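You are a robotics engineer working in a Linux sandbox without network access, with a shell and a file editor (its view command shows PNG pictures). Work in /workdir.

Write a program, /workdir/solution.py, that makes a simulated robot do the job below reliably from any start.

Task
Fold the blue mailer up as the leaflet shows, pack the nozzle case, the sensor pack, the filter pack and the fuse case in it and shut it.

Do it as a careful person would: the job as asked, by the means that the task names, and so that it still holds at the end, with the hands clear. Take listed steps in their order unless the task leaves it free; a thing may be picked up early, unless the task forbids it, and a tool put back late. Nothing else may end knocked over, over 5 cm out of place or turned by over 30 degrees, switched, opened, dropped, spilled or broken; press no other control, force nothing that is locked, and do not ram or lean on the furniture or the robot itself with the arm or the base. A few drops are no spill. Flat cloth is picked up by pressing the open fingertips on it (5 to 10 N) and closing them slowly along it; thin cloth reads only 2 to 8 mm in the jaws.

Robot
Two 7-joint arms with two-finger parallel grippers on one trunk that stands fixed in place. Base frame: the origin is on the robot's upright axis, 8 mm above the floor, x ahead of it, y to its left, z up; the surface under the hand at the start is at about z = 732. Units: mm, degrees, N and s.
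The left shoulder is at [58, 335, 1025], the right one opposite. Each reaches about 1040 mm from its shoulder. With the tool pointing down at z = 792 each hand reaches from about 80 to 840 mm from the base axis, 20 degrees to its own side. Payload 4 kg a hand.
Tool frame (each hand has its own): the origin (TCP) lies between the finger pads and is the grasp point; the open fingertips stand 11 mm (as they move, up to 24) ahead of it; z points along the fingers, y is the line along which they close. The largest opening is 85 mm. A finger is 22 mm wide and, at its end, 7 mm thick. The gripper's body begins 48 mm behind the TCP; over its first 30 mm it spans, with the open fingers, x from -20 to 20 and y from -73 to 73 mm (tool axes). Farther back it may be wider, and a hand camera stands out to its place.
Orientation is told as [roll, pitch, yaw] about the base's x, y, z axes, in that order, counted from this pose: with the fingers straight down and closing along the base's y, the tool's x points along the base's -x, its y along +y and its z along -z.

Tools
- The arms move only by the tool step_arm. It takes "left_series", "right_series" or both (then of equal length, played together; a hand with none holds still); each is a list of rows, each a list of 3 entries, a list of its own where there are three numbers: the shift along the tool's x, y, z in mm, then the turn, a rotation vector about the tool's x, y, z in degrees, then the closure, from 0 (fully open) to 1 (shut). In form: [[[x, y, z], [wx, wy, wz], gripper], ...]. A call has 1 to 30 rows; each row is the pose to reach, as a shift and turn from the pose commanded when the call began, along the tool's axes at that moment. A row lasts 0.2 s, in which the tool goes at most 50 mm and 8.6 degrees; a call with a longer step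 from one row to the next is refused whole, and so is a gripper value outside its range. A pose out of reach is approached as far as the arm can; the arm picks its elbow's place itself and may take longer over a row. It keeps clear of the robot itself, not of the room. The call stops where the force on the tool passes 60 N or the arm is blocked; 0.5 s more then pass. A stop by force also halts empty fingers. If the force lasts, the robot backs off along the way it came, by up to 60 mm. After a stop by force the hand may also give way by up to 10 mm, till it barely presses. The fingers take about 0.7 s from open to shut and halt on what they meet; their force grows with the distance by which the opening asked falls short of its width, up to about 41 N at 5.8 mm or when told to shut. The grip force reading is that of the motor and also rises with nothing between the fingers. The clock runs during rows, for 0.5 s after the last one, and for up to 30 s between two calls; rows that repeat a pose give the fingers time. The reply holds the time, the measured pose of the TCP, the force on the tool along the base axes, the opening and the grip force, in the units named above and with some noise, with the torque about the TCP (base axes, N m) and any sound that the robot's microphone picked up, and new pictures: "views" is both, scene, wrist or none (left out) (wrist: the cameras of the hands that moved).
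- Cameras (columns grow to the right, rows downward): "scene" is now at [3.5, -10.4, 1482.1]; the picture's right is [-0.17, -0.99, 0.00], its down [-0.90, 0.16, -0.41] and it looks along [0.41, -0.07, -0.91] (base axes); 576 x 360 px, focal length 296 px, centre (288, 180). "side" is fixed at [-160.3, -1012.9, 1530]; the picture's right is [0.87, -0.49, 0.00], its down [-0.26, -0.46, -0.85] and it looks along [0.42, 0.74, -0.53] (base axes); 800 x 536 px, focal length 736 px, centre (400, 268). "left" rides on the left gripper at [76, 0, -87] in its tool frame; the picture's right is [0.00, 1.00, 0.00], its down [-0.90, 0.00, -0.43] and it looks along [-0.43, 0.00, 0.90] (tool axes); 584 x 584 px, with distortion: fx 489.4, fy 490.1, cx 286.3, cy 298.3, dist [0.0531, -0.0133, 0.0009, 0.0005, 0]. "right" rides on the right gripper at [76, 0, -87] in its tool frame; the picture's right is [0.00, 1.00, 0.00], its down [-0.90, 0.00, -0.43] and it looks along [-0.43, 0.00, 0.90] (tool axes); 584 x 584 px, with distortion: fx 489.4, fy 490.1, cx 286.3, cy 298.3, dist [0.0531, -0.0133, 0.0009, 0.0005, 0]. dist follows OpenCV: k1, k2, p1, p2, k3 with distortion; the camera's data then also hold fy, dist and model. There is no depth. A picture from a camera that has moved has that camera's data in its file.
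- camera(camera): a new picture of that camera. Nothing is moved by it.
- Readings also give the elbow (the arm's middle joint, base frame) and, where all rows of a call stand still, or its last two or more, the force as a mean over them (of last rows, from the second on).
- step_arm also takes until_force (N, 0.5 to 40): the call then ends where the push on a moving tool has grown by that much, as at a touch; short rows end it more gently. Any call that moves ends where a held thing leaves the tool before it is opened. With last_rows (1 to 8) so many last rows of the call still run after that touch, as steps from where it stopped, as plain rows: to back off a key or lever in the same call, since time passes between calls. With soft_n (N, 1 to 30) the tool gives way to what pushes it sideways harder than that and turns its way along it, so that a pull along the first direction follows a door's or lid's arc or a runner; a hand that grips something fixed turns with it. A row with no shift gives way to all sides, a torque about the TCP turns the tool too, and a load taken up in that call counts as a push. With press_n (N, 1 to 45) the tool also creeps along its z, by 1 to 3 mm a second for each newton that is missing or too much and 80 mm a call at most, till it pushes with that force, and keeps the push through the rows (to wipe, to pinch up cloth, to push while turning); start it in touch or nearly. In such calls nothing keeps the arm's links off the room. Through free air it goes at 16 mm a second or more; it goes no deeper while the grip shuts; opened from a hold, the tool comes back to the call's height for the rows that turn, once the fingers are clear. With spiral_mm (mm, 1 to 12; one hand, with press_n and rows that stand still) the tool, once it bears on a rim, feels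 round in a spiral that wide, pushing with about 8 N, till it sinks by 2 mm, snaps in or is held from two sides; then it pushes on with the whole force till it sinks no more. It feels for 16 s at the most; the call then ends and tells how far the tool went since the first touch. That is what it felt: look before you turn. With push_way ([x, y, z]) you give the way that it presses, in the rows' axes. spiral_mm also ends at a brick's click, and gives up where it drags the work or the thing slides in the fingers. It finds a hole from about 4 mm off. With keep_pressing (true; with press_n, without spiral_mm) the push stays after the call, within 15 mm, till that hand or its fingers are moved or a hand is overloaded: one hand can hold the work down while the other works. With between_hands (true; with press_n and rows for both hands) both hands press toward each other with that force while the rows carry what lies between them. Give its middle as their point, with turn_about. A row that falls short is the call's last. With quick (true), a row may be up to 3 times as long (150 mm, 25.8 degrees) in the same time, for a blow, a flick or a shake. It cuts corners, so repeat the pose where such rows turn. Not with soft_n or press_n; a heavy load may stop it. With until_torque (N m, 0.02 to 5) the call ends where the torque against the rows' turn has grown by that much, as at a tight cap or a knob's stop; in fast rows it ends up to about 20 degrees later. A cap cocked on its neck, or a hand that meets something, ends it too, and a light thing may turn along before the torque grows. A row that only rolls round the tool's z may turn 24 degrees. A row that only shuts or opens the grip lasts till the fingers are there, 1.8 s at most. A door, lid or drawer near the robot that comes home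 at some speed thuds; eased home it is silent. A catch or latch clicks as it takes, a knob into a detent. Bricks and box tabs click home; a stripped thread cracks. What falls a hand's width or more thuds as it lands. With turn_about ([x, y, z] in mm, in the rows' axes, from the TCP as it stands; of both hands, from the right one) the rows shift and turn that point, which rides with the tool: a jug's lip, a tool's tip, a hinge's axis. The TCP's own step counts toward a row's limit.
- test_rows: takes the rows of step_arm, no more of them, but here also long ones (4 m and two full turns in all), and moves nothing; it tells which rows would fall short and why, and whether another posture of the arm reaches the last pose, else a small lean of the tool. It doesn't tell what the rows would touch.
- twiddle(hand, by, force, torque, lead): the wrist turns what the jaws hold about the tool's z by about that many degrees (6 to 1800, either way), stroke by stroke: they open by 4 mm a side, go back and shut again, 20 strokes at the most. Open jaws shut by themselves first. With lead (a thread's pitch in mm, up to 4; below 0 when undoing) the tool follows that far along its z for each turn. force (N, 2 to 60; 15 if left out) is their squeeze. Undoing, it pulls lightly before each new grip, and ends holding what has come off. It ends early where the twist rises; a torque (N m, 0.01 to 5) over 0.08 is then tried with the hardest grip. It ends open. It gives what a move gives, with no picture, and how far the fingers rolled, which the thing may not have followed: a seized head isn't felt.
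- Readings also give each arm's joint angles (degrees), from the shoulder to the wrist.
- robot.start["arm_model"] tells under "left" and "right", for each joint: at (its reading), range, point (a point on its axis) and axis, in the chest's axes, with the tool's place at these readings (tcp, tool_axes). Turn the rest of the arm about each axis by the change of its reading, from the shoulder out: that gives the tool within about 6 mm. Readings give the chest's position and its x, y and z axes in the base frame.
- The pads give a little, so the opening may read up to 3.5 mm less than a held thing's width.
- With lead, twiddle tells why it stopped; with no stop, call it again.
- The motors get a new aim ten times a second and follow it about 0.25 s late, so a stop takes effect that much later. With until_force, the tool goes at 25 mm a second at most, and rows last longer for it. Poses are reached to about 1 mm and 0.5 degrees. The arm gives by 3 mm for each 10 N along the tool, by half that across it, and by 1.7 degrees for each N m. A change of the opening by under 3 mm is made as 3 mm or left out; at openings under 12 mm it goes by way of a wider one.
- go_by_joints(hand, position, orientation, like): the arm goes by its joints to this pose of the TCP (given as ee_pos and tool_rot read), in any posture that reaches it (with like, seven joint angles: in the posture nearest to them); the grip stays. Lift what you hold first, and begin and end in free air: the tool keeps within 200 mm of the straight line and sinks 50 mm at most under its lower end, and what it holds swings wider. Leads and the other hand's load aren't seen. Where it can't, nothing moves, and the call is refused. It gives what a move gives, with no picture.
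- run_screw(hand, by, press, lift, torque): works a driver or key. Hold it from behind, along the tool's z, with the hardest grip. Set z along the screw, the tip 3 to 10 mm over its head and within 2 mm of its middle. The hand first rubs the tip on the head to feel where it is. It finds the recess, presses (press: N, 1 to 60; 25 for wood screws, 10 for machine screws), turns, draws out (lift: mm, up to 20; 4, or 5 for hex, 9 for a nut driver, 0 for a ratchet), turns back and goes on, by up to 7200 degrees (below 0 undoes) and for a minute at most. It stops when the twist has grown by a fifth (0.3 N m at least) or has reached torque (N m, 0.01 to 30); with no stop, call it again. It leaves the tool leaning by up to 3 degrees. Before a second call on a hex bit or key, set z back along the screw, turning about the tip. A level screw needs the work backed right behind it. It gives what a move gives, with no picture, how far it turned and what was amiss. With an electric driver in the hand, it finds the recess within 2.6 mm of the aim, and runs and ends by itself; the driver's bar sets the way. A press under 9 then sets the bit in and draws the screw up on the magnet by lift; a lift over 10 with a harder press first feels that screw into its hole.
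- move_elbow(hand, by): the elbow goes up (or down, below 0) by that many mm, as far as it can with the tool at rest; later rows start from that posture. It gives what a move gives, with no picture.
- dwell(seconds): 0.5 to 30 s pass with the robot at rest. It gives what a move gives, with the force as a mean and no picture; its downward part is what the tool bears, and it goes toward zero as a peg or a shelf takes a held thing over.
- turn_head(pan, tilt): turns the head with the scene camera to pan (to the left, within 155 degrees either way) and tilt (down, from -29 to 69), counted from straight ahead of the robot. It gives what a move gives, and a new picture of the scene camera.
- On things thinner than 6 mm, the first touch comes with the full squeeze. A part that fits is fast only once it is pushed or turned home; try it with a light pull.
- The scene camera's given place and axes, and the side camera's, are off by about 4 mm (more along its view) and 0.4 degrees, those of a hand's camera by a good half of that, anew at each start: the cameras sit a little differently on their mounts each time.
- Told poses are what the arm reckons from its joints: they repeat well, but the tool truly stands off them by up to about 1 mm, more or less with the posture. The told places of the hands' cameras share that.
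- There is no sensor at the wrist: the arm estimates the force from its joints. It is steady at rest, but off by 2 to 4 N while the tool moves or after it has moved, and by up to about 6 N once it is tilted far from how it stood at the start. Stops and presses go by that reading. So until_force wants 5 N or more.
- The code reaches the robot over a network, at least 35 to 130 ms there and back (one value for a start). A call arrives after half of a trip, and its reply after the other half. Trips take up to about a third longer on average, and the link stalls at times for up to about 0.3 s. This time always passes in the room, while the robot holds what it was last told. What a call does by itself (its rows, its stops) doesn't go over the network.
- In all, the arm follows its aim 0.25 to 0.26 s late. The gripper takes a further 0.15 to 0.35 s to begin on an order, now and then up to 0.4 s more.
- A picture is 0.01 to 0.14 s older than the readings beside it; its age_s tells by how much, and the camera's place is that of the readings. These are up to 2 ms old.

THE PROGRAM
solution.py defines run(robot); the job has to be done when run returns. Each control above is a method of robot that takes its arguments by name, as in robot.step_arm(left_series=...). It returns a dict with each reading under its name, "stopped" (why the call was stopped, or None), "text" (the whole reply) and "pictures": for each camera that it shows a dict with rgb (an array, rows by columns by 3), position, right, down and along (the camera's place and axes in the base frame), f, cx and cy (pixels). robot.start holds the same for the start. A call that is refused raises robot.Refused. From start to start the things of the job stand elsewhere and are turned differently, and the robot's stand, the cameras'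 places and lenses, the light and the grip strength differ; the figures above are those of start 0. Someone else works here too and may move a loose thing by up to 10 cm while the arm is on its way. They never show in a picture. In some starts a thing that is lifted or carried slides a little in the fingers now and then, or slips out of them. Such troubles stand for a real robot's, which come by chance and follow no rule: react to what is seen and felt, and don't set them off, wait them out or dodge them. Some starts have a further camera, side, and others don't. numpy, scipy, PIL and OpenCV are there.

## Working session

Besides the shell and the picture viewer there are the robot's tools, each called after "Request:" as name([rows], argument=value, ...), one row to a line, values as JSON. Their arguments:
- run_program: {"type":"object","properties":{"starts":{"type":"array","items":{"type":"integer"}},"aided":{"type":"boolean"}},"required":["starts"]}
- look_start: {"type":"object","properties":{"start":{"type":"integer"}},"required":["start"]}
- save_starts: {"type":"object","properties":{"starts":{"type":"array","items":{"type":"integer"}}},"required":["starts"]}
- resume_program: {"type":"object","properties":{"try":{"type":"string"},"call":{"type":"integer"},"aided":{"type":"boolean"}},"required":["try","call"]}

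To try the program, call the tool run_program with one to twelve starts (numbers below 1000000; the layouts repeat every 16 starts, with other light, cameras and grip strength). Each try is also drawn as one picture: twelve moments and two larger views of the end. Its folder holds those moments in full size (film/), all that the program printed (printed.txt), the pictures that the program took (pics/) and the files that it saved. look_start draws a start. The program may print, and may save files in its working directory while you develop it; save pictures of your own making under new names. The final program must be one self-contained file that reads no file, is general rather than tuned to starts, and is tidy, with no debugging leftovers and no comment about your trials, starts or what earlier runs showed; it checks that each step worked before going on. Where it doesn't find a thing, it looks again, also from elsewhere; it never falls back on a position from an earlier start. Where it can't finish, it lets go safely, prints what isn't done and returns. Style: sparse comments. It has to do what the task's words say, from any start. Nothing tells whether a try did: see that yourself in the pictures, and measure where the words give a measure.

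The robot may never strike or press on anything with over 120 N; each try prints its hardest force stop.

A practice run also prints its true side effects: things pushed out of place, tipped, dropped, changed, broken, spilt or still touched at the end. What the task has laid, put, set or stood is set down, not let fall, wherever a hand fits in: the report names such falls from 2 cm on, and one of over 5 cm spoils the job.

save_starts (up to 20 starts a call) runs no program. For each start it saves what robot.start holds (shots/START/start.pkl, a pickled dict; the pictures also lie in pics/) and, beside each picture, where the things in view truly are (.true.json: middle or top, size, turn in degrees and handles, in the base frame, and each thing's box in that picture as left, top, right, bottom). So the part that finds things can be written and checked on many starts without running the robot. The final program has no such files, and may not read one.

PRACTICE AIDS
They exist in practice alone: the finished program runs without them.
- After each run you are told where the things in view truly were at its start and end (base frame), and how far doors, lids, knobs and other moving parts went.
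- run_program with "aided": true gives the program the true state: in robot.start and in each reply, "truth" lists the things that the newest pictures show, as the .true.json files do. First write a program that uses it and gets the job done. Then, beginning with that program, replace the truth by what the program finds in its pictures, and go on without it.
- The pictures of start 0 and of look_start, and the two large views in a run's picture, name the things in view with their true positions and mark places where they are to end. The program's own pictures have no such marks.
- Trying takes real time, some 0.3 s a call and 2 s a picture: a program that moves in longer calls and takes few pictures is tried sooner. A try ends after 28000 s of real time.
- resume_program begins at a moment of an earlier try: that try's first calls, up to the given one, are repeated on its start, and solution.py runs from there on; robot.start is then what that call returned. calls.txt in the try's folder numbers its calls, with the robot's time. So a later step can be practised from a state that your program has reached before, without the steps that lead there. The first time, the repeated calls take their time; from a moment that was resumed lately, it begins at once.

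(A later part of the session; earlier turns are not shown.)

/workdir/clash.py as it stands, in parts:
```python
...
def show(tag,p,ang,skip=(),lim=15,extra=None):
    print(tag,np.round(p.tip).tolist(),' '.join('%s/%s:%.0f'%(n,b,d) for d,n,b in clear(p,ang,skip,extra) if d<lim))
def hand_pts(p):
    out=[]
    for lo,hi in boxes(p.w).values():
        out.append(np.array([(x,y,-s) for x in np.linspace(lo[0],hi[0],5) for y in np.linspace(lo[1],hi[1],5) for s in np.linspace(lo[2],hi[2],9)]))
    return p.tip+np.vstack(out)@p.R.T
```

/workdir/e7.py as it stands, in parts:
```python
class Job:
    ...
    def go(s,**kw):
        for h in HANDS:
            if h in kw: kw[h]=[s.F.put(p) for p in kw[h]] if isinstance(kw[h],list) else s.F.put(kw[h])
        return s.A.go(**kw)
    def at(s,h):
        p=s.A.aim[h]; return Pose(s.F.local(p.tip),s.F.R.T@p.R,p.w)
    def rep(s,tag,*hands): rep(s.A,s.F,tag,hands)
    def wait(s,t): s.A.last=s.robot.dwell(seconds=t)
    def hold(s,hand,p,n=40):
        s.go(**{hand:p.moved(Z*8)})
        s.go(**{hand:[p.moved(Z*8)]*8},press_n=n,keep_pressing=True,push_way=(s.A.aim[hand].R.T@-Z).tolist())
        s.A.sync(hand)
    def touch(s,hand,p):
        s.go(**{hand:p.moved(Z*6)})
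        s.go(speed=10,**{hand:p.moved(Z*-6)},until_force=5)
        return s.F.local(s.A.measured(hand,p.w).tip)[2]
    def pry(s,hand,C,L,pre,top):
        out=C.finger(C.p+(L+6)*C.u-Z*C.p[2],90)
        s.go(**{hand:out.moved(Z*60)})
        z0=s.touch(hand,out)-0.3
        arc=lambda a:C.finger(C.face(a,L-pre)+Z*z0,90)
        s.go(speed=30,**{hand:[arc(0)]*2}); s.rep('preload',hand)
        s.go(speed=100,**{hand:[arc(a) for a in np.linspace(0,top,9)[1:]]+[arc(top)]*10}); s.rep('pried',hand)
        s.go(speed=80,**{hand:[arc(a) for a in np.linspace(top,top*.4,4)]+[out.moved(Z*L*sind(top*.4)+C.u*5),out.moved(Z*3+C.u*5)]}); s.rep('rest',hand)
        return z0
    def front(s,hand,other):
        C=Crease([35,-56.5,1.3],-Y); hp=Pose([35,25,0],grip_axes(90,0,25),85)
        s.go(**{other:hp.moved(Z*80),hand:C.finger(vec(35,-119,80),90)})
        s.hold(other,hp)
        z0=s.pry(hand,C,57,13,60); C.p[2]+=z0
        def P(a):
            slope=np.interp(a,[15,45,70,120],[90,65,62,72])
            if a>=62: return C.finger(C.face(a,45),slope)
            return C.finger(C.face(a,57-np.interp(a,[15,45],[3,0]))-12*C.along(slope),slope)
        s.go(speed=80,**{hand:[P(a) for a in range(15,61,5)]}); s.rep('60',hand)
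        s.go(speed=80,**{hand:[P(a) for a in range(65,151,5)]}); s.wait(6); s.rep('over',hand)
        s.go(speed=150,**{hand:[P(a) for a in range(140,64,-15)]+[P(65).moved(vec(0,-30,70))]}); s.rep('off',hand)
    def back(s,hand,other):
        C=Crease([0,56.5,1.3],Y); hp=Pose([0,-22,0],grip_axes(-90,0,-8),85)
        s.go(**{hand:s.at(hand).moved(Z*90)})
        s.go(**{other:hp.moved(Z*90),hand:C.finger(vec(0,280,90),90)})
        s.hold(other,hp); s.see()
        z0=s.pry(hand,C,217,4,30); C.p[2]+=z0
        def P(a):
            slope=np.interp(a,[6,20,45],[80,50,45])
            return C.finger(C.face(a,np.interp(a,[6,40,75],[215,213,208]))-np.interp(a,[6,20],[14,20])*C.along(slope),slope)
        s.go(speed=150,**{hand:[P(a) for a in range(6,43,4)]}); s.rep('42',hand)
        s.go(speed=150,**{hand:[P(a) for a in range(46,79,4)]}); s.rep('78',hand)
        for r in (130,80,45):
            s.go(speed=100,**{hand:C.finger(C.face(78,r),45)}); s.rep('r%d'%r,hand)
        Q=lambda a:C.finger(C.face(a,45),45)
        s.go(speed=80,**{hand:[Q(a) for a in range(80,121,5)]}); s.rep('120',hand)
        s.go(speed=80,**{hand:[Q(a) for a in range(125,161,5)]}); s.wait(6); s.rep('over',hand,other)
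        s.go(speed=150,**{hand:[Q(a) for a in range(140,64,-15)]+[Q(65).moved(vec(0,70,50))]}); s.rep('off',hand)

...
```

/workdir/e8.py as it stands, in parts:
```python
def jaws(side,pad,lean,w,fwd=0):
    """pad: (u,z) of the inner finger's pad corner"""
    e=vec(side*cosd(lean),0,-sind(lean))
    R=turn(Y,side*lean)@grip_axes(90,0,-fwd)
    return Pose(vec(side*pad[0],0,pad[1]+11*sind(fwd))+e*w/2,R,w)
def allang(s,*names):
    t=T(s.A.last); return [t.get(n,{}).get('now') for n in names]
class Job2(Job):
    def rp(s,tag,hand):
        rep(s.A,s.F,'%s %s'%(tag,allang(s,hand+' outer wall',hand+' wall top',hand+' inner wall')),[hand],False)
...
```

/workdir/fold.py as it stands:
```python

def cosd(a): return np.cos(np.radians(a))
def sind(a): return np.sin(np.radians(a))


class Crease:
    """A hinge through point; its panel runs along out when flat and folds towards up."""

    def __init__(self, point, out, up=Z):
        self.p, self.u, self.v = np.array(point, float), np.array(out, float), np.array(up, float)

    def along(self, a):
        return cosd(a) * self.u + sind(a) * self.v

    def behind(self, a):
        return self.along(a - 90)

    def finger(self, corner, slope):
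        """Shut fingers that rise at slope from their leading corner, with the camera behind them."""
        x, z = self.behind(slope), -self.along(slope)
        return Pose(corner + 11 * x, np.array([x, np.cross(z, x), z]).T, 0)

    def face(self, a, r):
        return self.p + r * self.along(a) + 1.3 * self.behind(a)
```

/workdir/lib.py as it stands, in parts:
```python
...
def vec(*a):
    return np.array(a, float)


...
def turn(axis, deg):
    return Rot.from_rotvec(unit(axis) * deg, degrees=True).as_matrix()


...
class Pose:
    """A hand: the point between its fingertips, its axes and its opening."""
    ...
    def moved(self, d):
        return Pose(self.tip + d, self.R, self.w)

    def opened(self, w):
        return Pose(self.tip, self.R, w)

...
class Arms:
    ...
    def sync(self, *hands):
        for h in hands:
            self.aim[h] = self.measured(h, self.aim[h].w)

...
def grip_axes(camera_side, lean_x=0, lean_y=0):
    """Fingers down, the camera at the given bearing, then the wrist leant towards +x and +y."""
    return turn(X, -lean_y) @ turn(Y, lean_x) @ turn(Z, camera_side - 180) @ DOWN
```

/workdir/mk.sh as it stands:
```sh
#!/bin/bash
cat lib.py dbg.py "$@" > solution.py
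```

View /workdir/v/a.png

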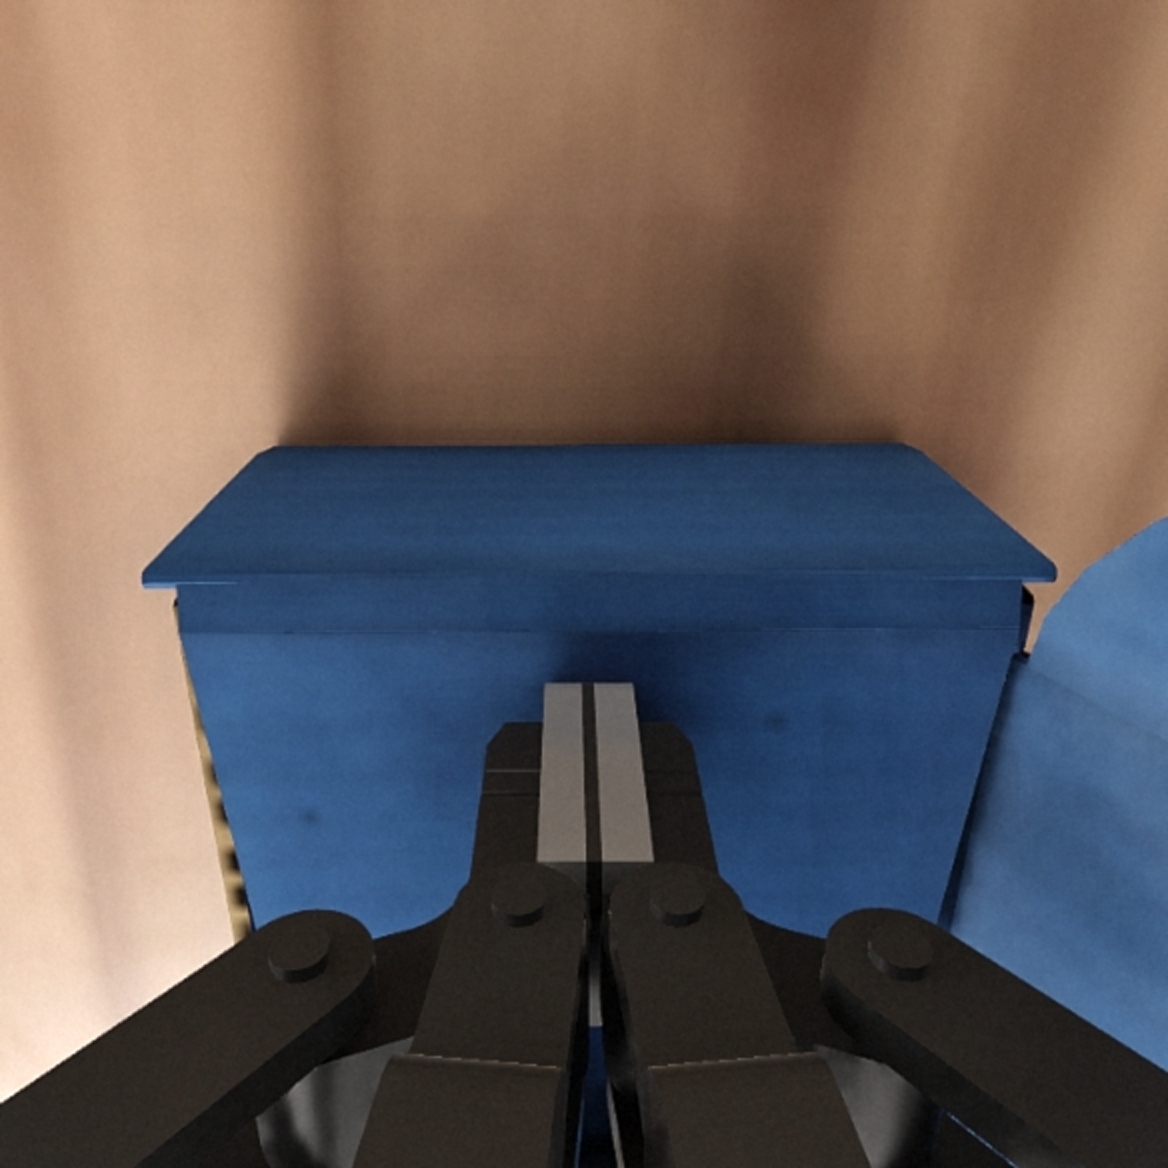

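```bash
cd /workdir && cat > r.py <<'EOF'
def run(robot):
    s=Job2(robot); hand='left'; side=-1
    s.go(speed=30,**{hand:[s.at(hand).opened(0).moved(vec(0,0,-8))]}); s.rp('190',hand); s.wait(1); s.rp('190',hand)
    def I(a,r=42,out=100,lean=0):
        c=np.array([np.interp(a,[165,270],[96,91.4]),np.interp(a,[165,270],[60,59])])+r*np.array([cosd(a),sind(a)])+1.3*np.array([sind(a),-cosd(a)])
        return jaws(side,c,lean,(out-c[0])/cosd(lean),10)
    s.go(speed=100,**{hand:jaws(side,(72,60),0,0,10)}); s.rp('turned',hand)
    s.go(speed=40,**{hand:[I(180,25,108)]*2}); s.rp('open',hand)
    s.go(speed=60,**{hand:[I(195,30,104,8),I(210,35,101,6)]}); s.rp('210',hand)
    s.go(speed=40,**{hand:[I(225,40,100,4),I(240,42,100,2)]}); s.rp('240',hand)
    for x,z in ((80,18),(85,18),(90,18),(95,18),(100,18),(100,14),(100,10)):
        s.go(speed=25,**{hand:[jaws(side,(x,z),0,30,10)]*2}); s.rp('x%d z%d'%(x,z),hand)
    p=I(270,42,99.5).opened(30)
    s.go(speed=50,**{hand:[p]*3+[p.moved(Z*90)]}); s.rp('off',hand)
EOF
./mk.sh fold.py e7.py e8.py r.py
```

```text
(no output)
```

Request:
resume_program(try="035_start10", call=75, aided=true)

```text
start 10: the program ran to its end; ended at 221 s after 14 calls; force stops 0; side effects: spares mailer is still touched; spares mailer right front ear is still touched; spares mailer right back ear is still touched; spares mailer right side is still touched; picture: runs/038_start10/film.png
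truly, at the start (base frame, mm): blue mailer middle [538.0, 18.0, 741.0], turned -175.0 degrees; nozzle case middle [432.0, 307.0, 748.0], turned 39.0 degrees; blue mailer inside top [538.0, 14.0, 743.0], turned -175.0 degrees; sensor pack middle [598.0, 303.0, 748.0], turned -131.0 degrees; filter pack middle [379.0, -230.0, 748.0], turned 130.0 degrees; fuse case middle [552.0, -352.0, 748.0], turned 171.0 degrees; blue mailer front wall middle [531.0, 102.0, 741.0], turned to 0.0 degrees (shut 90.0, open 0.0); blue mailer right front ear middle [412.0, 92.0, 741.0], turned to -0.0 degrees (shut 90.0, open 0.0); blue mailer tuck flap middle [557.0, -229.0, 741.0], turned to -0.0 degrees (shut 90.0, open 0.0); blue mailer right lid wing middle [444.0, -159.0, 741.0], turned to 0.0 degrees (shut 90.0, open 0.0); blue mailer lid middle [551.0, -150.0, 741.0], turned to -0.0 degrees (shut 90.0, open 0.0); blue mailer left front ear middle [651.0, 111.0, 741.0], turned to -0.0 degrees (shut 90.0, open 0.0); blue mailer back wall middle [545.0, -67.0, 741.0], turned to -0.0 degrees (shut 90.0, open 0.0); blue mailer right outer wall middle [411.0, 8.0, 741.0], turned to -0.0 degrees (shut 90.0, open 0.0); blue mailer right back ear middle [425.0, -75.0, 741.0], turned to 0.0 degrees (shut 90.0, open 0.0); blue mailer left lid wing middle [659.0, -142.0, 741.0], turned to 0.0 degrees (shut 90.0, open 0.0)
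truly, at the end (base frame, mm): blue mailer middle [479.0, 20.0, 742.0], turned -90.0 degrees; nozzle case middle [432.0, 307.0, 748.0], turned 39.0 degrees; blue mailer inside top [483.0, 20.0, 743.0], turned -90.0 degrees; sensor pack middle [598.0, 303.0, 748.0], turned -131.0 degrees; filter pack middle [379.0, -230.0, 748.0], turned 130.0 degrees; fuse case middle [552.0, -352.0, 748.0], turned 171.0 degrees; blue mailer right back ear middle [511.0, -74.0, 768.0], turned to 90.4 degrees (shut 90.0, open 0.0); blue mailer right front ear middle [449.0, -75.0, 768.0], turned to 90.4 degrees (shut 90.0, open 0.0); blue mailer right outer wall middle [480.0, -107.0, 741.0], turned to 0.1 degrees (shut 90.0, open 0.0); blue mailer right wall top middle [480.0, -139.0, 741.0], turned to 0.0 degrees (shut 90.0, open 0.0); blue mailer left inner wall middle [479.0, 127.0, 803.0], turned to 60.8 degrees (shut 90.0, open 0.0); blue mailer left lid wing middle [559.0, 128.0, 849.0], turned to 0.0 degrees (shut 90.0, open 0.0); blue mailer left wall top middle [479.0, 154.0, 790.0], turned to 47.4 degrees (shut 90.0, open 0.0); blue mailer right inner wall middle [480.0, -170.0, 741.0], turned to -0.0 degrees (shut 90.0, open 0.0); blue mailer back wall middle [535.0, 20.0, 770.0], turned to 91.0 degrees (shut 90.0, open 0.0); blue mailer front wall middle [424.0, 20.0, 770.0], turned to 91.5 degrees (shut 90.0, open 0.0)
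truly, parts that move: blue mailer front wall turns from 90 (shut) to 0 (open) degrees: 0 at the start, 0 to 92.4 on the way, 91.5 at the end; blue mailer right front ear turns from 90 (shut) to 0 (open) degrees: -0 at the start, -0 to 90.5 on the way, 90.4 at the end; blue mailer tuck flap turns from 90 (shut) to 0 (open) degrees: -0 at the start, -0 to -0 on the way, -0 at the end; blue mailer right lid wing turns from 90 (shut) to 0 (open) degrees: 0 at the start, 0 to 0 on the way, 0 at the end; blue mailer lid turns from 90 (shut) to 0 (open) degrees: -0 at the start, -0 to -0 on the way, -0 at the end; blue mailer left front ear turns from 90 (shut) to 0 (open) degrees: -0 at the start, -0 to -0 on the way, -0 at the end; blue mailer back wall turns from 90 (shut) to 0 (open) degrees: -0 at the start, -0 to 91.2 on the way, 91 at the end; blue mailer right outer wall turns from 90 (shut) to 0 (open) degrees: -0 at the start, -0 to 0.2 on the way, 0.1 at the end
190 [89.9, 69.3, 20.4] t=201 |l [-75.2, -1.8, 61.7] w0.0 F[0.7, -0.5, 3.5]  
190 [89.0, 73.9, 17.0] t=203 |l [-76.0, -1.8, 61.1] w0.0 F[0.4, -0.3, 3.4]  
turned [83.3, 82.4, 14.5] t=206 |l [-72.2, -0.1, 62.0] w0.0 F[0.8, -0.5, 3.1]  
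open [80.8, 82.7, 15.7] t=207 |l [-90.2, 0.0, 62.5] w38.2 F[1.7, -1.3, 1.2]  
210 [85.2, 85.0, 35.8] t=209 |l [-84.4, 0.4, 43.8] w38.2 F[-0.2, -1.5, 1.9] STOP:in row 3 (left hand): the held thing left  
240 [87.6, 79.6, 69.5] t=210 |l [-86.6, 1.8, 27.7] w29.2 F[-1.4, 0.4, 5.2]  
x80 z18 [88.7, 79.1, 85.5] t=212 |l [-94.5, 0.4, 20.4] w28.5 F[2.7, 1.4, 1.2]  
x85 z18 [88.9, 79.2, 89.1] t=213 |l [-97.5, -0.1, 19.4] w29.2 F[5.8, 1.6, -0.5]  
x90 z18 [89.0, 78.8, 89.9] t=214 |l [-98.8, -0.4, 19.3] w30.0 F[10.3, 2.2, -1.7]  
x95 z18 [89.0, 77.5, 91.9] t=215 |l [-102.0, 0.0, 19.6] w30.4 F[12.5, 0.6, -2.3]  
x100 z18 [90.0, 69.4, 110.7] t=216 |l [-110.0, -0.5, 19.5] w29.6 F[8.8, 1.4, -1.4]  
x100 z14 [90.0, 69.6, 110.4] t=217 |l [-110.3, -0.0, 18.0] w29.6 F[8.0, -1.1, 3.8]  
x100 z10 [90.0, 69.8, 110.3] t=218 |l [-110.1, 0.0, 14.4] w29.6 F[7.2, 0.6, 4.0]  
off [None, 47.4, 60.8] t=221 |l [-94.5, -0.2, 109.4] w28.1 F[0.3, -0.1, -0.7]
```

```bash
cd /workdir && python3 - <<'EOF'
s=open('r.py').read()
a=s.index("    for x,z in"); b=s.index("    p=I(270")
s=s[:a]+"""    s.go(speed=25,**{hand:[I(255,42,99.5),I(270,42,99.5).opened(5)]}); s.go(**{hand:[I(270,42,99.5).opened(5)]*3}); s.rp('pinch',hand)
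    s.go(speed=25,**{hand:[jaws(side,(94,17),0,16,10)]*4}); s.rp('loose',hand)
    for x,z in ((92,16),(91,15),(90,14),(89,13),(88,13),(87,13),(86,13),(84,13)):
        s.go(speed=25,**{hand:[jaws(side,(x,z),0,16,10)]*2}); s.rp('x%d z%d'%(x,z),hand)
"""+s[b:]
open('r.py','w').write(s)
EOF
./mk.sh fold.py e7.py e8.py r.py
```

```text
(no output)
```

Request:
resume_program(try="035_start10", call=75, aided=true)

```text
start 10: the program ran to its end; ended at 226 s after 18 calls; force stops 0; side effects: spares mailer is still touched; spares mailer right front ear is still touched; spares mailer right back ear is still touched; spares mailer right side is still touched; picture: runs/039_start10/film.png
truly, at the start (base frame, mm): blue mailer middle [538.0, 18.0, 741.0], turned -175.0 degrees; nozzle case middle [432.0, 307.0, 748.0], turned 39.0 degrees; blue mailer inside top [538.0, 14.0, 743.0], turned -175.0 degrees; sensor pack middle [598.0, 303.0, 748.0], turned -131.0 degrees; filter pack middle [379.0, -230.0, 748.0], turned 130.0 degrees; fuse case middle [552.0, -352.0, 748.0], turned 171.0 degrees; blue mailer front wall middle [531.0, 102.0, 741.0], turned to 0.0 degrees (shut 90.0, open 0.0); blue mailer right front ear middle [412.0, 92.0, 741.0], turned to -0.0 degrees (shut 90.0, open 0.0); blue mailer tuck flap middle [557.0, -229.0, 741.0], turned to -0.0 degrees (shut 90.0, open 0.0); blue mailer right lid wing middle [444.0, -159.0, 741.0], turned to 0.0 degrees (shut 90.0, open 0.0); blue mailer lid middle [551.0, -150.0, 741.0], turned to -0.0 degrees (shut 90.0, open 0.0); blue mailer left front ear middle [651.0, 111.0, 741.0], turned to -0.0 degrees (shut 90.0, open 0.0); blue mailer back wall middle [545.0, -67.0, 741.0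], turned to -0.0 degrees (shut 90.0, open 0.0); blue mailer right outer wall middle [411.0, 8.0, 741.0], turned to -0.0 degrees (shut 90.0, open 0.0); blue mailer right back ear middle [425.0, -75.0, 741.0], turned to 0.0 degrees (shut 90.0, open 0.0); blue mailer left lid wing middle [659.0, -142.0, 741.0], turned to 0.0 degrees (shut 90.0, open 0.0)
truly, at the end (base frame, mm): blue mailer middle [479.0, 16.0, 741.0], turned -90.0 degrees; nozzle case middle [432.0, 307.0, 748.0], turned 39.0 degrees; blue mailer inside top [483.0, 16.0, 743.0], turned -90.0 degrees; sensor pack middle [598.0, 303.0, 748.0], turned -131.0 degrees; filter pack middle [379.0, -230.0, 748.0], turned 130.0 degrees; fuse case middle [552.0, -352.0, 748.0], turned 171.0 degrees; blue mailer right back ear middle [510.0, -79.0, 768.0], turned to 90.6 degrees (shut 90.0, open 0.0); blue mailer right front ear middle [448.0, -79.0, 768.0], turned to 90.5 degrees (shut 90.0, open 0.0); blue mailer right outer wall middle [479.0, -111.0, 741.0], turned to 0.0 degrees (shut 90.0, open 0.0); blue mailer right wall top middle [479.0, -143.0, 741.0], turned to 0.0 degrees (shut 90.0, open 0.0); blue mailer left inner wall middle [479.0, 123.0, 802.0], turned to 62.9 degrees (shut 90.0, open 0.0); blue mailer left lid wing middle [559.0, 124.0, 849.0], turned to 0.0 degrees (shut 90.0, open 0.0); blue mailer left wall top middle [479.0, 149.0, 789.0], turned to 46.3 degrees (shut 90.0, open 0.0); blue mailer right inner wall middle [479.0, -174.0, 741.0], turned to -0.0 degrees (shut 90.0, open 0.0); blue mailer back wall middle [535.0, 16.0, 770.0], turned to 91.1 degrees (shut 90.0, open 0.0); blue mailer front wall middle [423.0, 16.0, 770.0], turned to 91.5 degrees (shut 90.0, open 0.0)
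truly, parts that move: blue mailer front wall turns from 90 (shut) to 0 (open) degrees: 0 at the start, 0 to 92.4 on the way, 91.5 at the end; blue mailer right front ear turns from 90 (shut) to 0 (open) degrees: -0 at the start, -0 to 90.5 on the way, 90.5 at the end; blue mailer tuck flap turns from 90 (shut) to 0 (open) degrees: -0 at the start, -0 to -0 on the way, -0 at the end; blue mailer right lid wing turns from 90 (shut) to 0 (open) degrees: 0 at the start, 0 to 0 on the way, 0 at the end; blue mailer lid turns from 90 (shut) to 0 (open) degrees: -0 at the start, -0 to -0 on the way, -0 at the end; blue mailer left front ear turns from 90 (shut) to 0 (open) degrees: -0 at the start, -0 to -0 on the way, -0 at the end; blue mailer back wall turns from 90 (shut) to 0 (open) degrees: -0 at the start, -0 to 91.2 on the way, 91.1 at the end; blue mailer right outer wall turns from 90 (shut) to 0 (open) degrees: -0 at the start, -0 to -0 on the way, 0 at the end
190 [89.9, 69.3, 20.4] t=201 |l [-75.2, -1.8, 61.7] w0.0 F[0.7, -0.5, 3.5]  
190 [89.0, 73.9, 17.0] t=203 |l [-76.0, -1.8, 61.1] w0.0 F[0.4, -0.3, 3.4]  
turned [83.3, 82.4, 14.5] t=206 |l [-72.2, -0.1, 62.0] w0.0 F[0.8, -0.5, 3.1]  
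open [79.2, 83.0, 16.2] t=207 |l [-90.2, -0.4, 62.9] w37.8 F[1.9, -1.8, 1.1]  
210 [84.5, 81.4, 40.6] t=209 |l [-85.0, 0.4, 43.9] w37.8 F[-0.0, -2.0, 1.9] STOP:in row 3 (left hand): the held thing left  
240 [87.6, 78.4, 71.3] t=211 |l [-86.5, 1.2, 27.3] w29.2 F[-3.1, 0.3, 4.1]  
pinch [90.0, 69.4, 110.6] t=214 |l [-95.2, 0.9, 21.7] w9.4 F[-0.9, -1.5, 5.7]  
loose [89.8, 69.6, 108.0] t=215 |l [-97.6, -0.3, 19.0] w16.4 F[4.8, -1.9, -0.1]  
x92 z16 [89.8, 69.6, 108.0] t=216 |l [-97.5, 0.1, 18.5] w16.4 F[4.2, -1.7, 0.8]  
x91 z15 [89.8, 69.6, 108.0] t=217 |l [-97.2, 0.1, 17.9] w16.0 F[2.7, -1.7, 1.8]  
x90 z14 [89.8, 69.6, 108.1] t=218 |l [-97.3, -0.0, 16.3] w16.0 F[2.1, -1.0, 1.9]  
x89 z13 [89.8, 69.6, 108.1] t=219 |l [-96.9, -0.4, 14.7] w16.0 F[1.1, -1.0, 1.7]  
x88 z13 [89.8, 69.6, 108.1] t=220 |l [-95.9, -0.0, 14.8] w15.6 F[-0.4, -1.2, 0.4]  
x87 z13 [89.8, 69.6, 107.9] t=221 |l [-94.8, -0.2, 14.5] w15.6 F[-0.2, -0.7, 0.7]  
x86 z13 [89.5, 69.2, 104.9] t=222 |l [-94.4, -0.1, 14.5] w15.6 F[1.4, -1.1, 0.1]  
x84 z13 [89.3, 69.2, 102.4] t=223 |l [-92.3, -0.0, 14.7] w16.0 F[-1.5, -2.3, 1.7]  
off [None, 46.3, 62.9] t=226 |l [-94.5, -0.8, 109.2] w30.0 F[-0.1, 0.1, -0.5]
```

```bash
cd /workdir && python3 - <<'EOF'
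s=open('r.py').read()
a=s.index("    s.go(speed=25,**{hand:[jaws(side,(94,17)"); b=s.index("    p=I(270")
s=s[:a]+"""    q=s.at('right').opened(30)
    s.go(right=[q.moved(Z*14)]*3+[q.moved(Z*130)]); s.A.sync('right'); s.rp('free',hand); print(allang(s,'front wall','back wall','left front ear','left back ear'))
    R=grip_axes(-90,0,0); R=turn(X,45)@turn(Y,25)@R
    t=Pose(vec(-90,-38,68),R,0)
    s.go(right=[t.moved(vec(60,-40,60)),t.moved(Z*8)]); s.rp('above','right')
    for d in (3,8,13,18,23):
        s.go(speed=25,right=[t.moved(-Z*d)]*2); s.rp('d%d'%d,hand); rep(s.A,s.F,'   ',['right'])
    s.go(right=[t.moved(Z*8),t.moved(vec(60,-40,60))]);
"""+s[b:]
open('r.py','w').write(s)
EOF
cat > t.py <<'EOF'
exec(open('clash.py').read())
exec(open('e8.py').read().split('def allang')[0])
ang={'front':91,'back':91,'lid':-27,'left outer':90,'left top':70,'left inner':110,'left front ear':90,'left back ear':90,'right front ear':90,'right back ear':90}
L=jaws(-1,(90,18),0,9,10)
R=grip_axes(-90,0,0); R=turn(X,45)@turn(Y,25)@R
t=Pose(vec(-90,-38,68),R,0)
show('t',t,ang,lim=30,extra={'L':hand_pts(L)})
EOF
python3 t.py
```

```text
t [-90.0, -38.0, 68.0] L/el+:-6 left top/pad+:-0 left inner/pad+:-0 left outer/pad+:4 left front ear/pad+:6 front/pad+:8
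```

```bash
cd /workdir && sed -i 's/R=turn(X,45)@turn(Y,25)@R/R=turn(X,50)@turn(Y,25)@R/; s/vec(-90,-38,68)/vec(-91,-43,70)/' t.py r.py && python3 t.py && ./mk.sh fold.py e7.py e8.py r.py
```

```text
t [-91.0, -43.0, 70.0] L/el+:-3 left top/pad+:1 left inner/pad+:1 left outer/pad+:5 front/pad+:6 left front ear/pad+:7
```

Request:
resume_program(try="035_start10", call=75, aided=true)

```text
start 10: the program ran to its end; ended at 230 s after 17 calls; force stops 0; side effects: none; picture: runs/040_start10/film.png
truly, at the start (base frame, mm): blue mailer middle [538.0, 18.0, 741.0], turned -175.0 degrees; nozzle case middle [432.0, 307.0, 748.0], turned 39.0 degrees; blue mailer inside top [538.0, 14.0, 743.0], turned -175.0 degrees; sensor pack middle [598.0, 303.0, 748.0], turned -131.0 degrees; filter pack middle [379.0, -230.0, 748.0], turned 130.0 degrees; fuse case middle [552.0, -352.0, 748.0], turned 171.0 degrees; blue mailer front wall middle [531.0, 102.0, 741.0], turned to 0.0 degrees (shut 90.0, open 0.0); blue mailer right front ear middle [412.0, 92.0, 741.0], turned to -0.0 degrees (shut 90.0, open 0.0); blue mailer tuck flap middle [557.0, -229.0, 741.0], turned to -0.0 degrees (shut 90.0, open 0.0); blue mailer right lid wing middle [444.0, -159.0, 741.0], turned to 0.0 degrees (shut 90.0, open 0.0); blue mailer lid middle [551.0, -150.0, 741.0], turned to -0.0 degrees (shut 90.0, open 0.0); blue mailer left front ear middle [651.0, 111.0, 741.0], turned to -0.0 degrees (shut 90.0, open 0.0); blue mailer back wall middle [545.0, -67.0, 741.0], turned to -0.0 degrees (shut 90.0, open 0.0); blue mailer right outer wall middle [411.0, 8.0, 741.0], turned to -0.0 degrees (shut 90.0, open 0.0); blue mailer right back ear middle [425.0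, -75.0, 741.0], turned to 0.0 degrees (shut 90.0, open 0.0); blue mailer left lid wing middle [659.0, -142.0, 741.0], turned to 0.0 degrees (shut 90.0, open 0.0)
truly, at the end (base frame, mm): blue mailer middle [480.0, 17.0, 741.0], turned -90.0 degrees; nozzle case middle [432.0, 307.0, 748.0], turned 39.0 degrees; sensor pack middle [598.0, 303.0, 748.0], turned -131.0 degrees; filter pack middle [379.0, -230.0, 748.0], turned 130.0 degrees; blue mailer left wall top middle [480.0, 112.0, 800.0], turned to 70.9 degrees (shut 90.0, open 0.0); blue mailer left inner wall middle [480.0, 109.0, 773.0], turned to 108.0 degrees (shut 90.0, open 0.0); blue mailer left outer wall middle [480.0, 116.0, 770.0], turned to 89.8 degrees (shut 90.0, open 0.0); blue mailer left lid wing middle [576.0, 124.0, 844.0], turned to 0.0 degrees (shut 90.0, open 0.0); blue mailer left front ear middle [449.0, 113.0, 768.0], turned to 89.5 degrees (shut 90.0, open 0.0); blue mailer front wall middle [423.0, 18.0, 770.0], turned to 90.7 degrees (shut 90.0, open 0.0); blue mailer lid middle [574.0, 17.0, 843.0], turned to -27.0 degrees (shut 90.0, open 0.0); blue mailer back wall middle [540.0, 17.0, 770.0], turned to 82.7 degrees (shut 90.0, open 0.0); blue mailer tuck flap middle [619.0, 16.0, 909.0], turned to 1.1 degrees (shut 90.0, open 0.0); blue mailer right front ear middle [447.0, -82.0, 768.0], turned to 79.1 degrees (shut 90.0, open 0.0); blue mailer right back ear middle [515.0, -82.0, 771.0], turned to 79.4 degrees (shut 90.0, open 0.0); blue mailer right outer wall middle [479.0, -110.0, 741.0], turned to -0.0 degrees (shut 90.0, open 0.0)
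truly, parts that move: blue mailer front wall turns from 90 (shut) to 0 (open) degrees: 0 at the start, 0 to 92.4 on the way, 90.7 at the end; blue mailer right front ear turns from 90 (shut) to 0 (open) degrees: -0 at the start, -0 to 90.5 on the way, 79.1 at the end; blue mailer tuck flap turns from 90 (shut) to 0 (open) degrees: -0 at the start, -0 to 1.1 on the way, 1.1 at the end; blue mailer right lid wing turns from 90 (shut) to 0 (open) degrees: 0 at the start, 0 to 0 on the way, -0 at the end; blue mailer lid turns from 90 (shut) to 0 (open) degrees: -0 at the start, -27 to -0 on the way, -27 at the end; blue mailer left front ear turns from 90 (shut) to 0 (open) degrees: -0 at the start, -0 to 89.5 on the way, 89.5 at the end; blue mailer back wall turns from 90 (shut) to 0 (open) degrees: -0 at the start, -0 to 91.2 on the way, 82.7 at the end; blue mailer right outer wall turns from 90 (shut) to 0 (open) degrees: -0 at the start, -0 to -0 on the way, -0 at the end
190 [90.3, 68.5, 20.8] t=201 |l [-74.8, -1.8, 61.7] w0.0 F[0.4, -0.8, 4.4]  
190 [89.8, 70.6, 19.6] t=203 |l [-75.1, -1.8, 61.4] w0.0 F[0.2, -0.7, 4.2]  
turned [82.8, 82.1, 15.3] t=206 |l [-72.1, 0.2, 62.0] w0.0 F[0.5, -0.7, 3.5]  
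open [79.5, 82.8, 16.5] t=207 |l [-90.0, -0.5, 62.6] w37.8 F[1.6, -1.9, 1.2]  
210 [84.8, 83.0, 38.3] t=208 |l [-84.7, 0.2, 44.3] w38.6 F[-1.9, -1.3, 5.5]  
240 [87.7, 78.0, 72.5] t=210 |l [-86.1, -0.2, 24.5] w29.6 F[1.6, 2.5, 0.4]  
pinch [90.0, 69.5, 110.5] t=213 |l [-95.2, 0.0, 20.9] w9.4 F[1.0, -1.0, 6.5]  
free [90.0, 69.6, 110.5] t=215 |l [-95.2, 0.1, 20.9] w9.4 F[0.9, -1.5, 6.7]  
[91.5, 91.1, None, None]
above [None, None, None] t=219 |r [-92.1, -42.9, 77.1] w0.0 F[-1.4, 1.9, -2.5]  
d3 [90.0, 69.6, 110.4] t=220 |l [-96.4, 1.2, 20.7] w9.4 F[-0.8, -0.4, 6.9]  
    t=220 |r [-91.7, -42.0, 69.2] w0.0 F[-0.3, 2.4, 1.7]  bW=91 fW=92 LiW=110 LoW=90 LWT=70 lid=-27 RbE=79 RfE=79 tk=1 M[480.0, 16.0, 741.0] y-90 t0
d8 [90.0, 69.6, 110.4] t=221 |l [-96.4, 1.3, 20.7] w9.4 F[-0.7, -0.1, 6.8]  
    t=221 |r [-91.9, -42.0, 69.1] w0.0 F[1.5, 0.3, 9.4]  bW=91 fW=92 LiW=110 LoW=90 LWT=70 lid=-27 RbE=79 RfE=79 tk=1 M[480.0, 17.0, 742.0] y-90 t0
d13 [90.0, 69.9, 110.1] t=222 |l [-96.7, 1.4, 20.7] w9.4 F[-1.2, 0.2, 6.5]  
    t=222 |r [-92.3, -41.9, 69.1] w0.0 F[3.7, -1.1, 17.5]  bW=91 fW=92 LiW=110 LoW=90 LWT=70 lid=-27 RbE=79 RfE=79 tk=1 M[480.0, 17.0, 742.0] y-90 t0
d18 [89.9, 70.3, 109.8] t=223 |l [-96.7, 1.1, 20.6] w9.4 F[-1.6, 0.9, 6.3]  
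    t=223 |r [-92.8, -41.7, 69.1] w0.0 F[5.0, -2.7, 24.8]  bW=91 fW=92 LiW=110 LoW=90 LWT=70 lid=-27 RbE=79 RfE=79 tk=1 M[480.0, 17.0, 742.0] y-90 t1
d23 [89.9, 70.8, 109.3] t=224 |l [-97.0, 1.2, 20.6] w9.8 F[-2.0, 1.4, 5.0]  
    t=224 |r [-93.5, -41.7, 69.1] w0.0 F[7.1, -4.0, 33.0]  bW=91 fW=92 LiW=109 LoW=90 LWT=71 lid=-27 RbE=79 RfE=79 tk=1 M[480.0, 17.0, 743.0] y-90 t1
off [89.8, 70.9, 108.0] t=230 |l [-96.1, 0.2, 107.0] w30.4 F[0.3, -1.0, -0.6]
```

```bash
cd /workdir
python3 - <<'EOF'
s=open('e7.py').read()
a=s.index("    def pry("); b=s.index("    def back(")
s=s[:a]+'''    def pry(s,hand,C,L,pre,top):
        out=C.finger(C.p+(L+7)*C.u-Z*C.p[2],90)
        s.go(**{hand:out.moved(Z*60)})
        z0=s.touch(hand,out)
        E=lambda pre,z:C.finger(C.p+(np.sqrt(L*L-z*z)-pre)*C.u+Z*(z0+z*(1-pre/L)-C.p[2]),90)
        zs=[z for z in (0,0,0,1,2,3.5,6,9,14,20,27,35,45,60,80,105) if z<=top]
        s.go(speed=100,**{hand:[E(0,0),E(pre/2,0)]+[E(pre,z) for z in zs+[top]*6]}); s.rep('pried',hand)
        s.go(speed=150,**{hand:[E(0,top*.7),out.moved(Z*top*.5+C.u*3),out.moved(Z*3+C.u*3)]}); s.rep('rest',hand)
        return z0
    def front(s,hand,other,top=165):
        C=Crease([35,-56.5,1.3],-Y); hp=Pose([35,25,0],grip_axes(90,0,25),85)
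        s.go(**{other:hp.moved(Z*80),hand:C.finger(vec(35,-119,80),90)})
        s.hold(other,hp)
        z0=s.pry(hand,C,57,10,35); C.p[2]+=z0
        def P(a):
            slope=np.interp(a,[15,45,70,120],[90,65,62,72])
            if a>=62: return C.finger(C.face(a,45),slope)
            return C.finger(C.face(a,57-np.interp(a,[15,45],[3,0]))-13.5*C.along(slope),slope)
        s.go(speed=80,**{hand:[P(15).moved(-Y*9)]+[P(a) for a in [15,15,17]+list(range(20,61,5))]}); s.rep('60',hand)
        s.go(speed=80,**{hand:[P(a) for a in range(65,top+1,5)]}); s.wait(6); s.rep('over',hand)
        s.go(speed=150,**{hand:[P(a) for a in range(top-10,64,-15)]+[P(65).moved(vec(0,-30,70))]}); s.rep('off',hand)
'''+s[b:]
s=s.replace("s.pry(hand,C,217,4,30)","s.pry(hand,C,217,6,105)")
open('e7.py','w').write(s)
EOF
cat > r.py <<'EOF'
def run(robot):
    J=Job2(robot); J.front('left','right')
EOF
./mk.sh fold.py e7.py e8.py r.py
```

```text
(no output)
```

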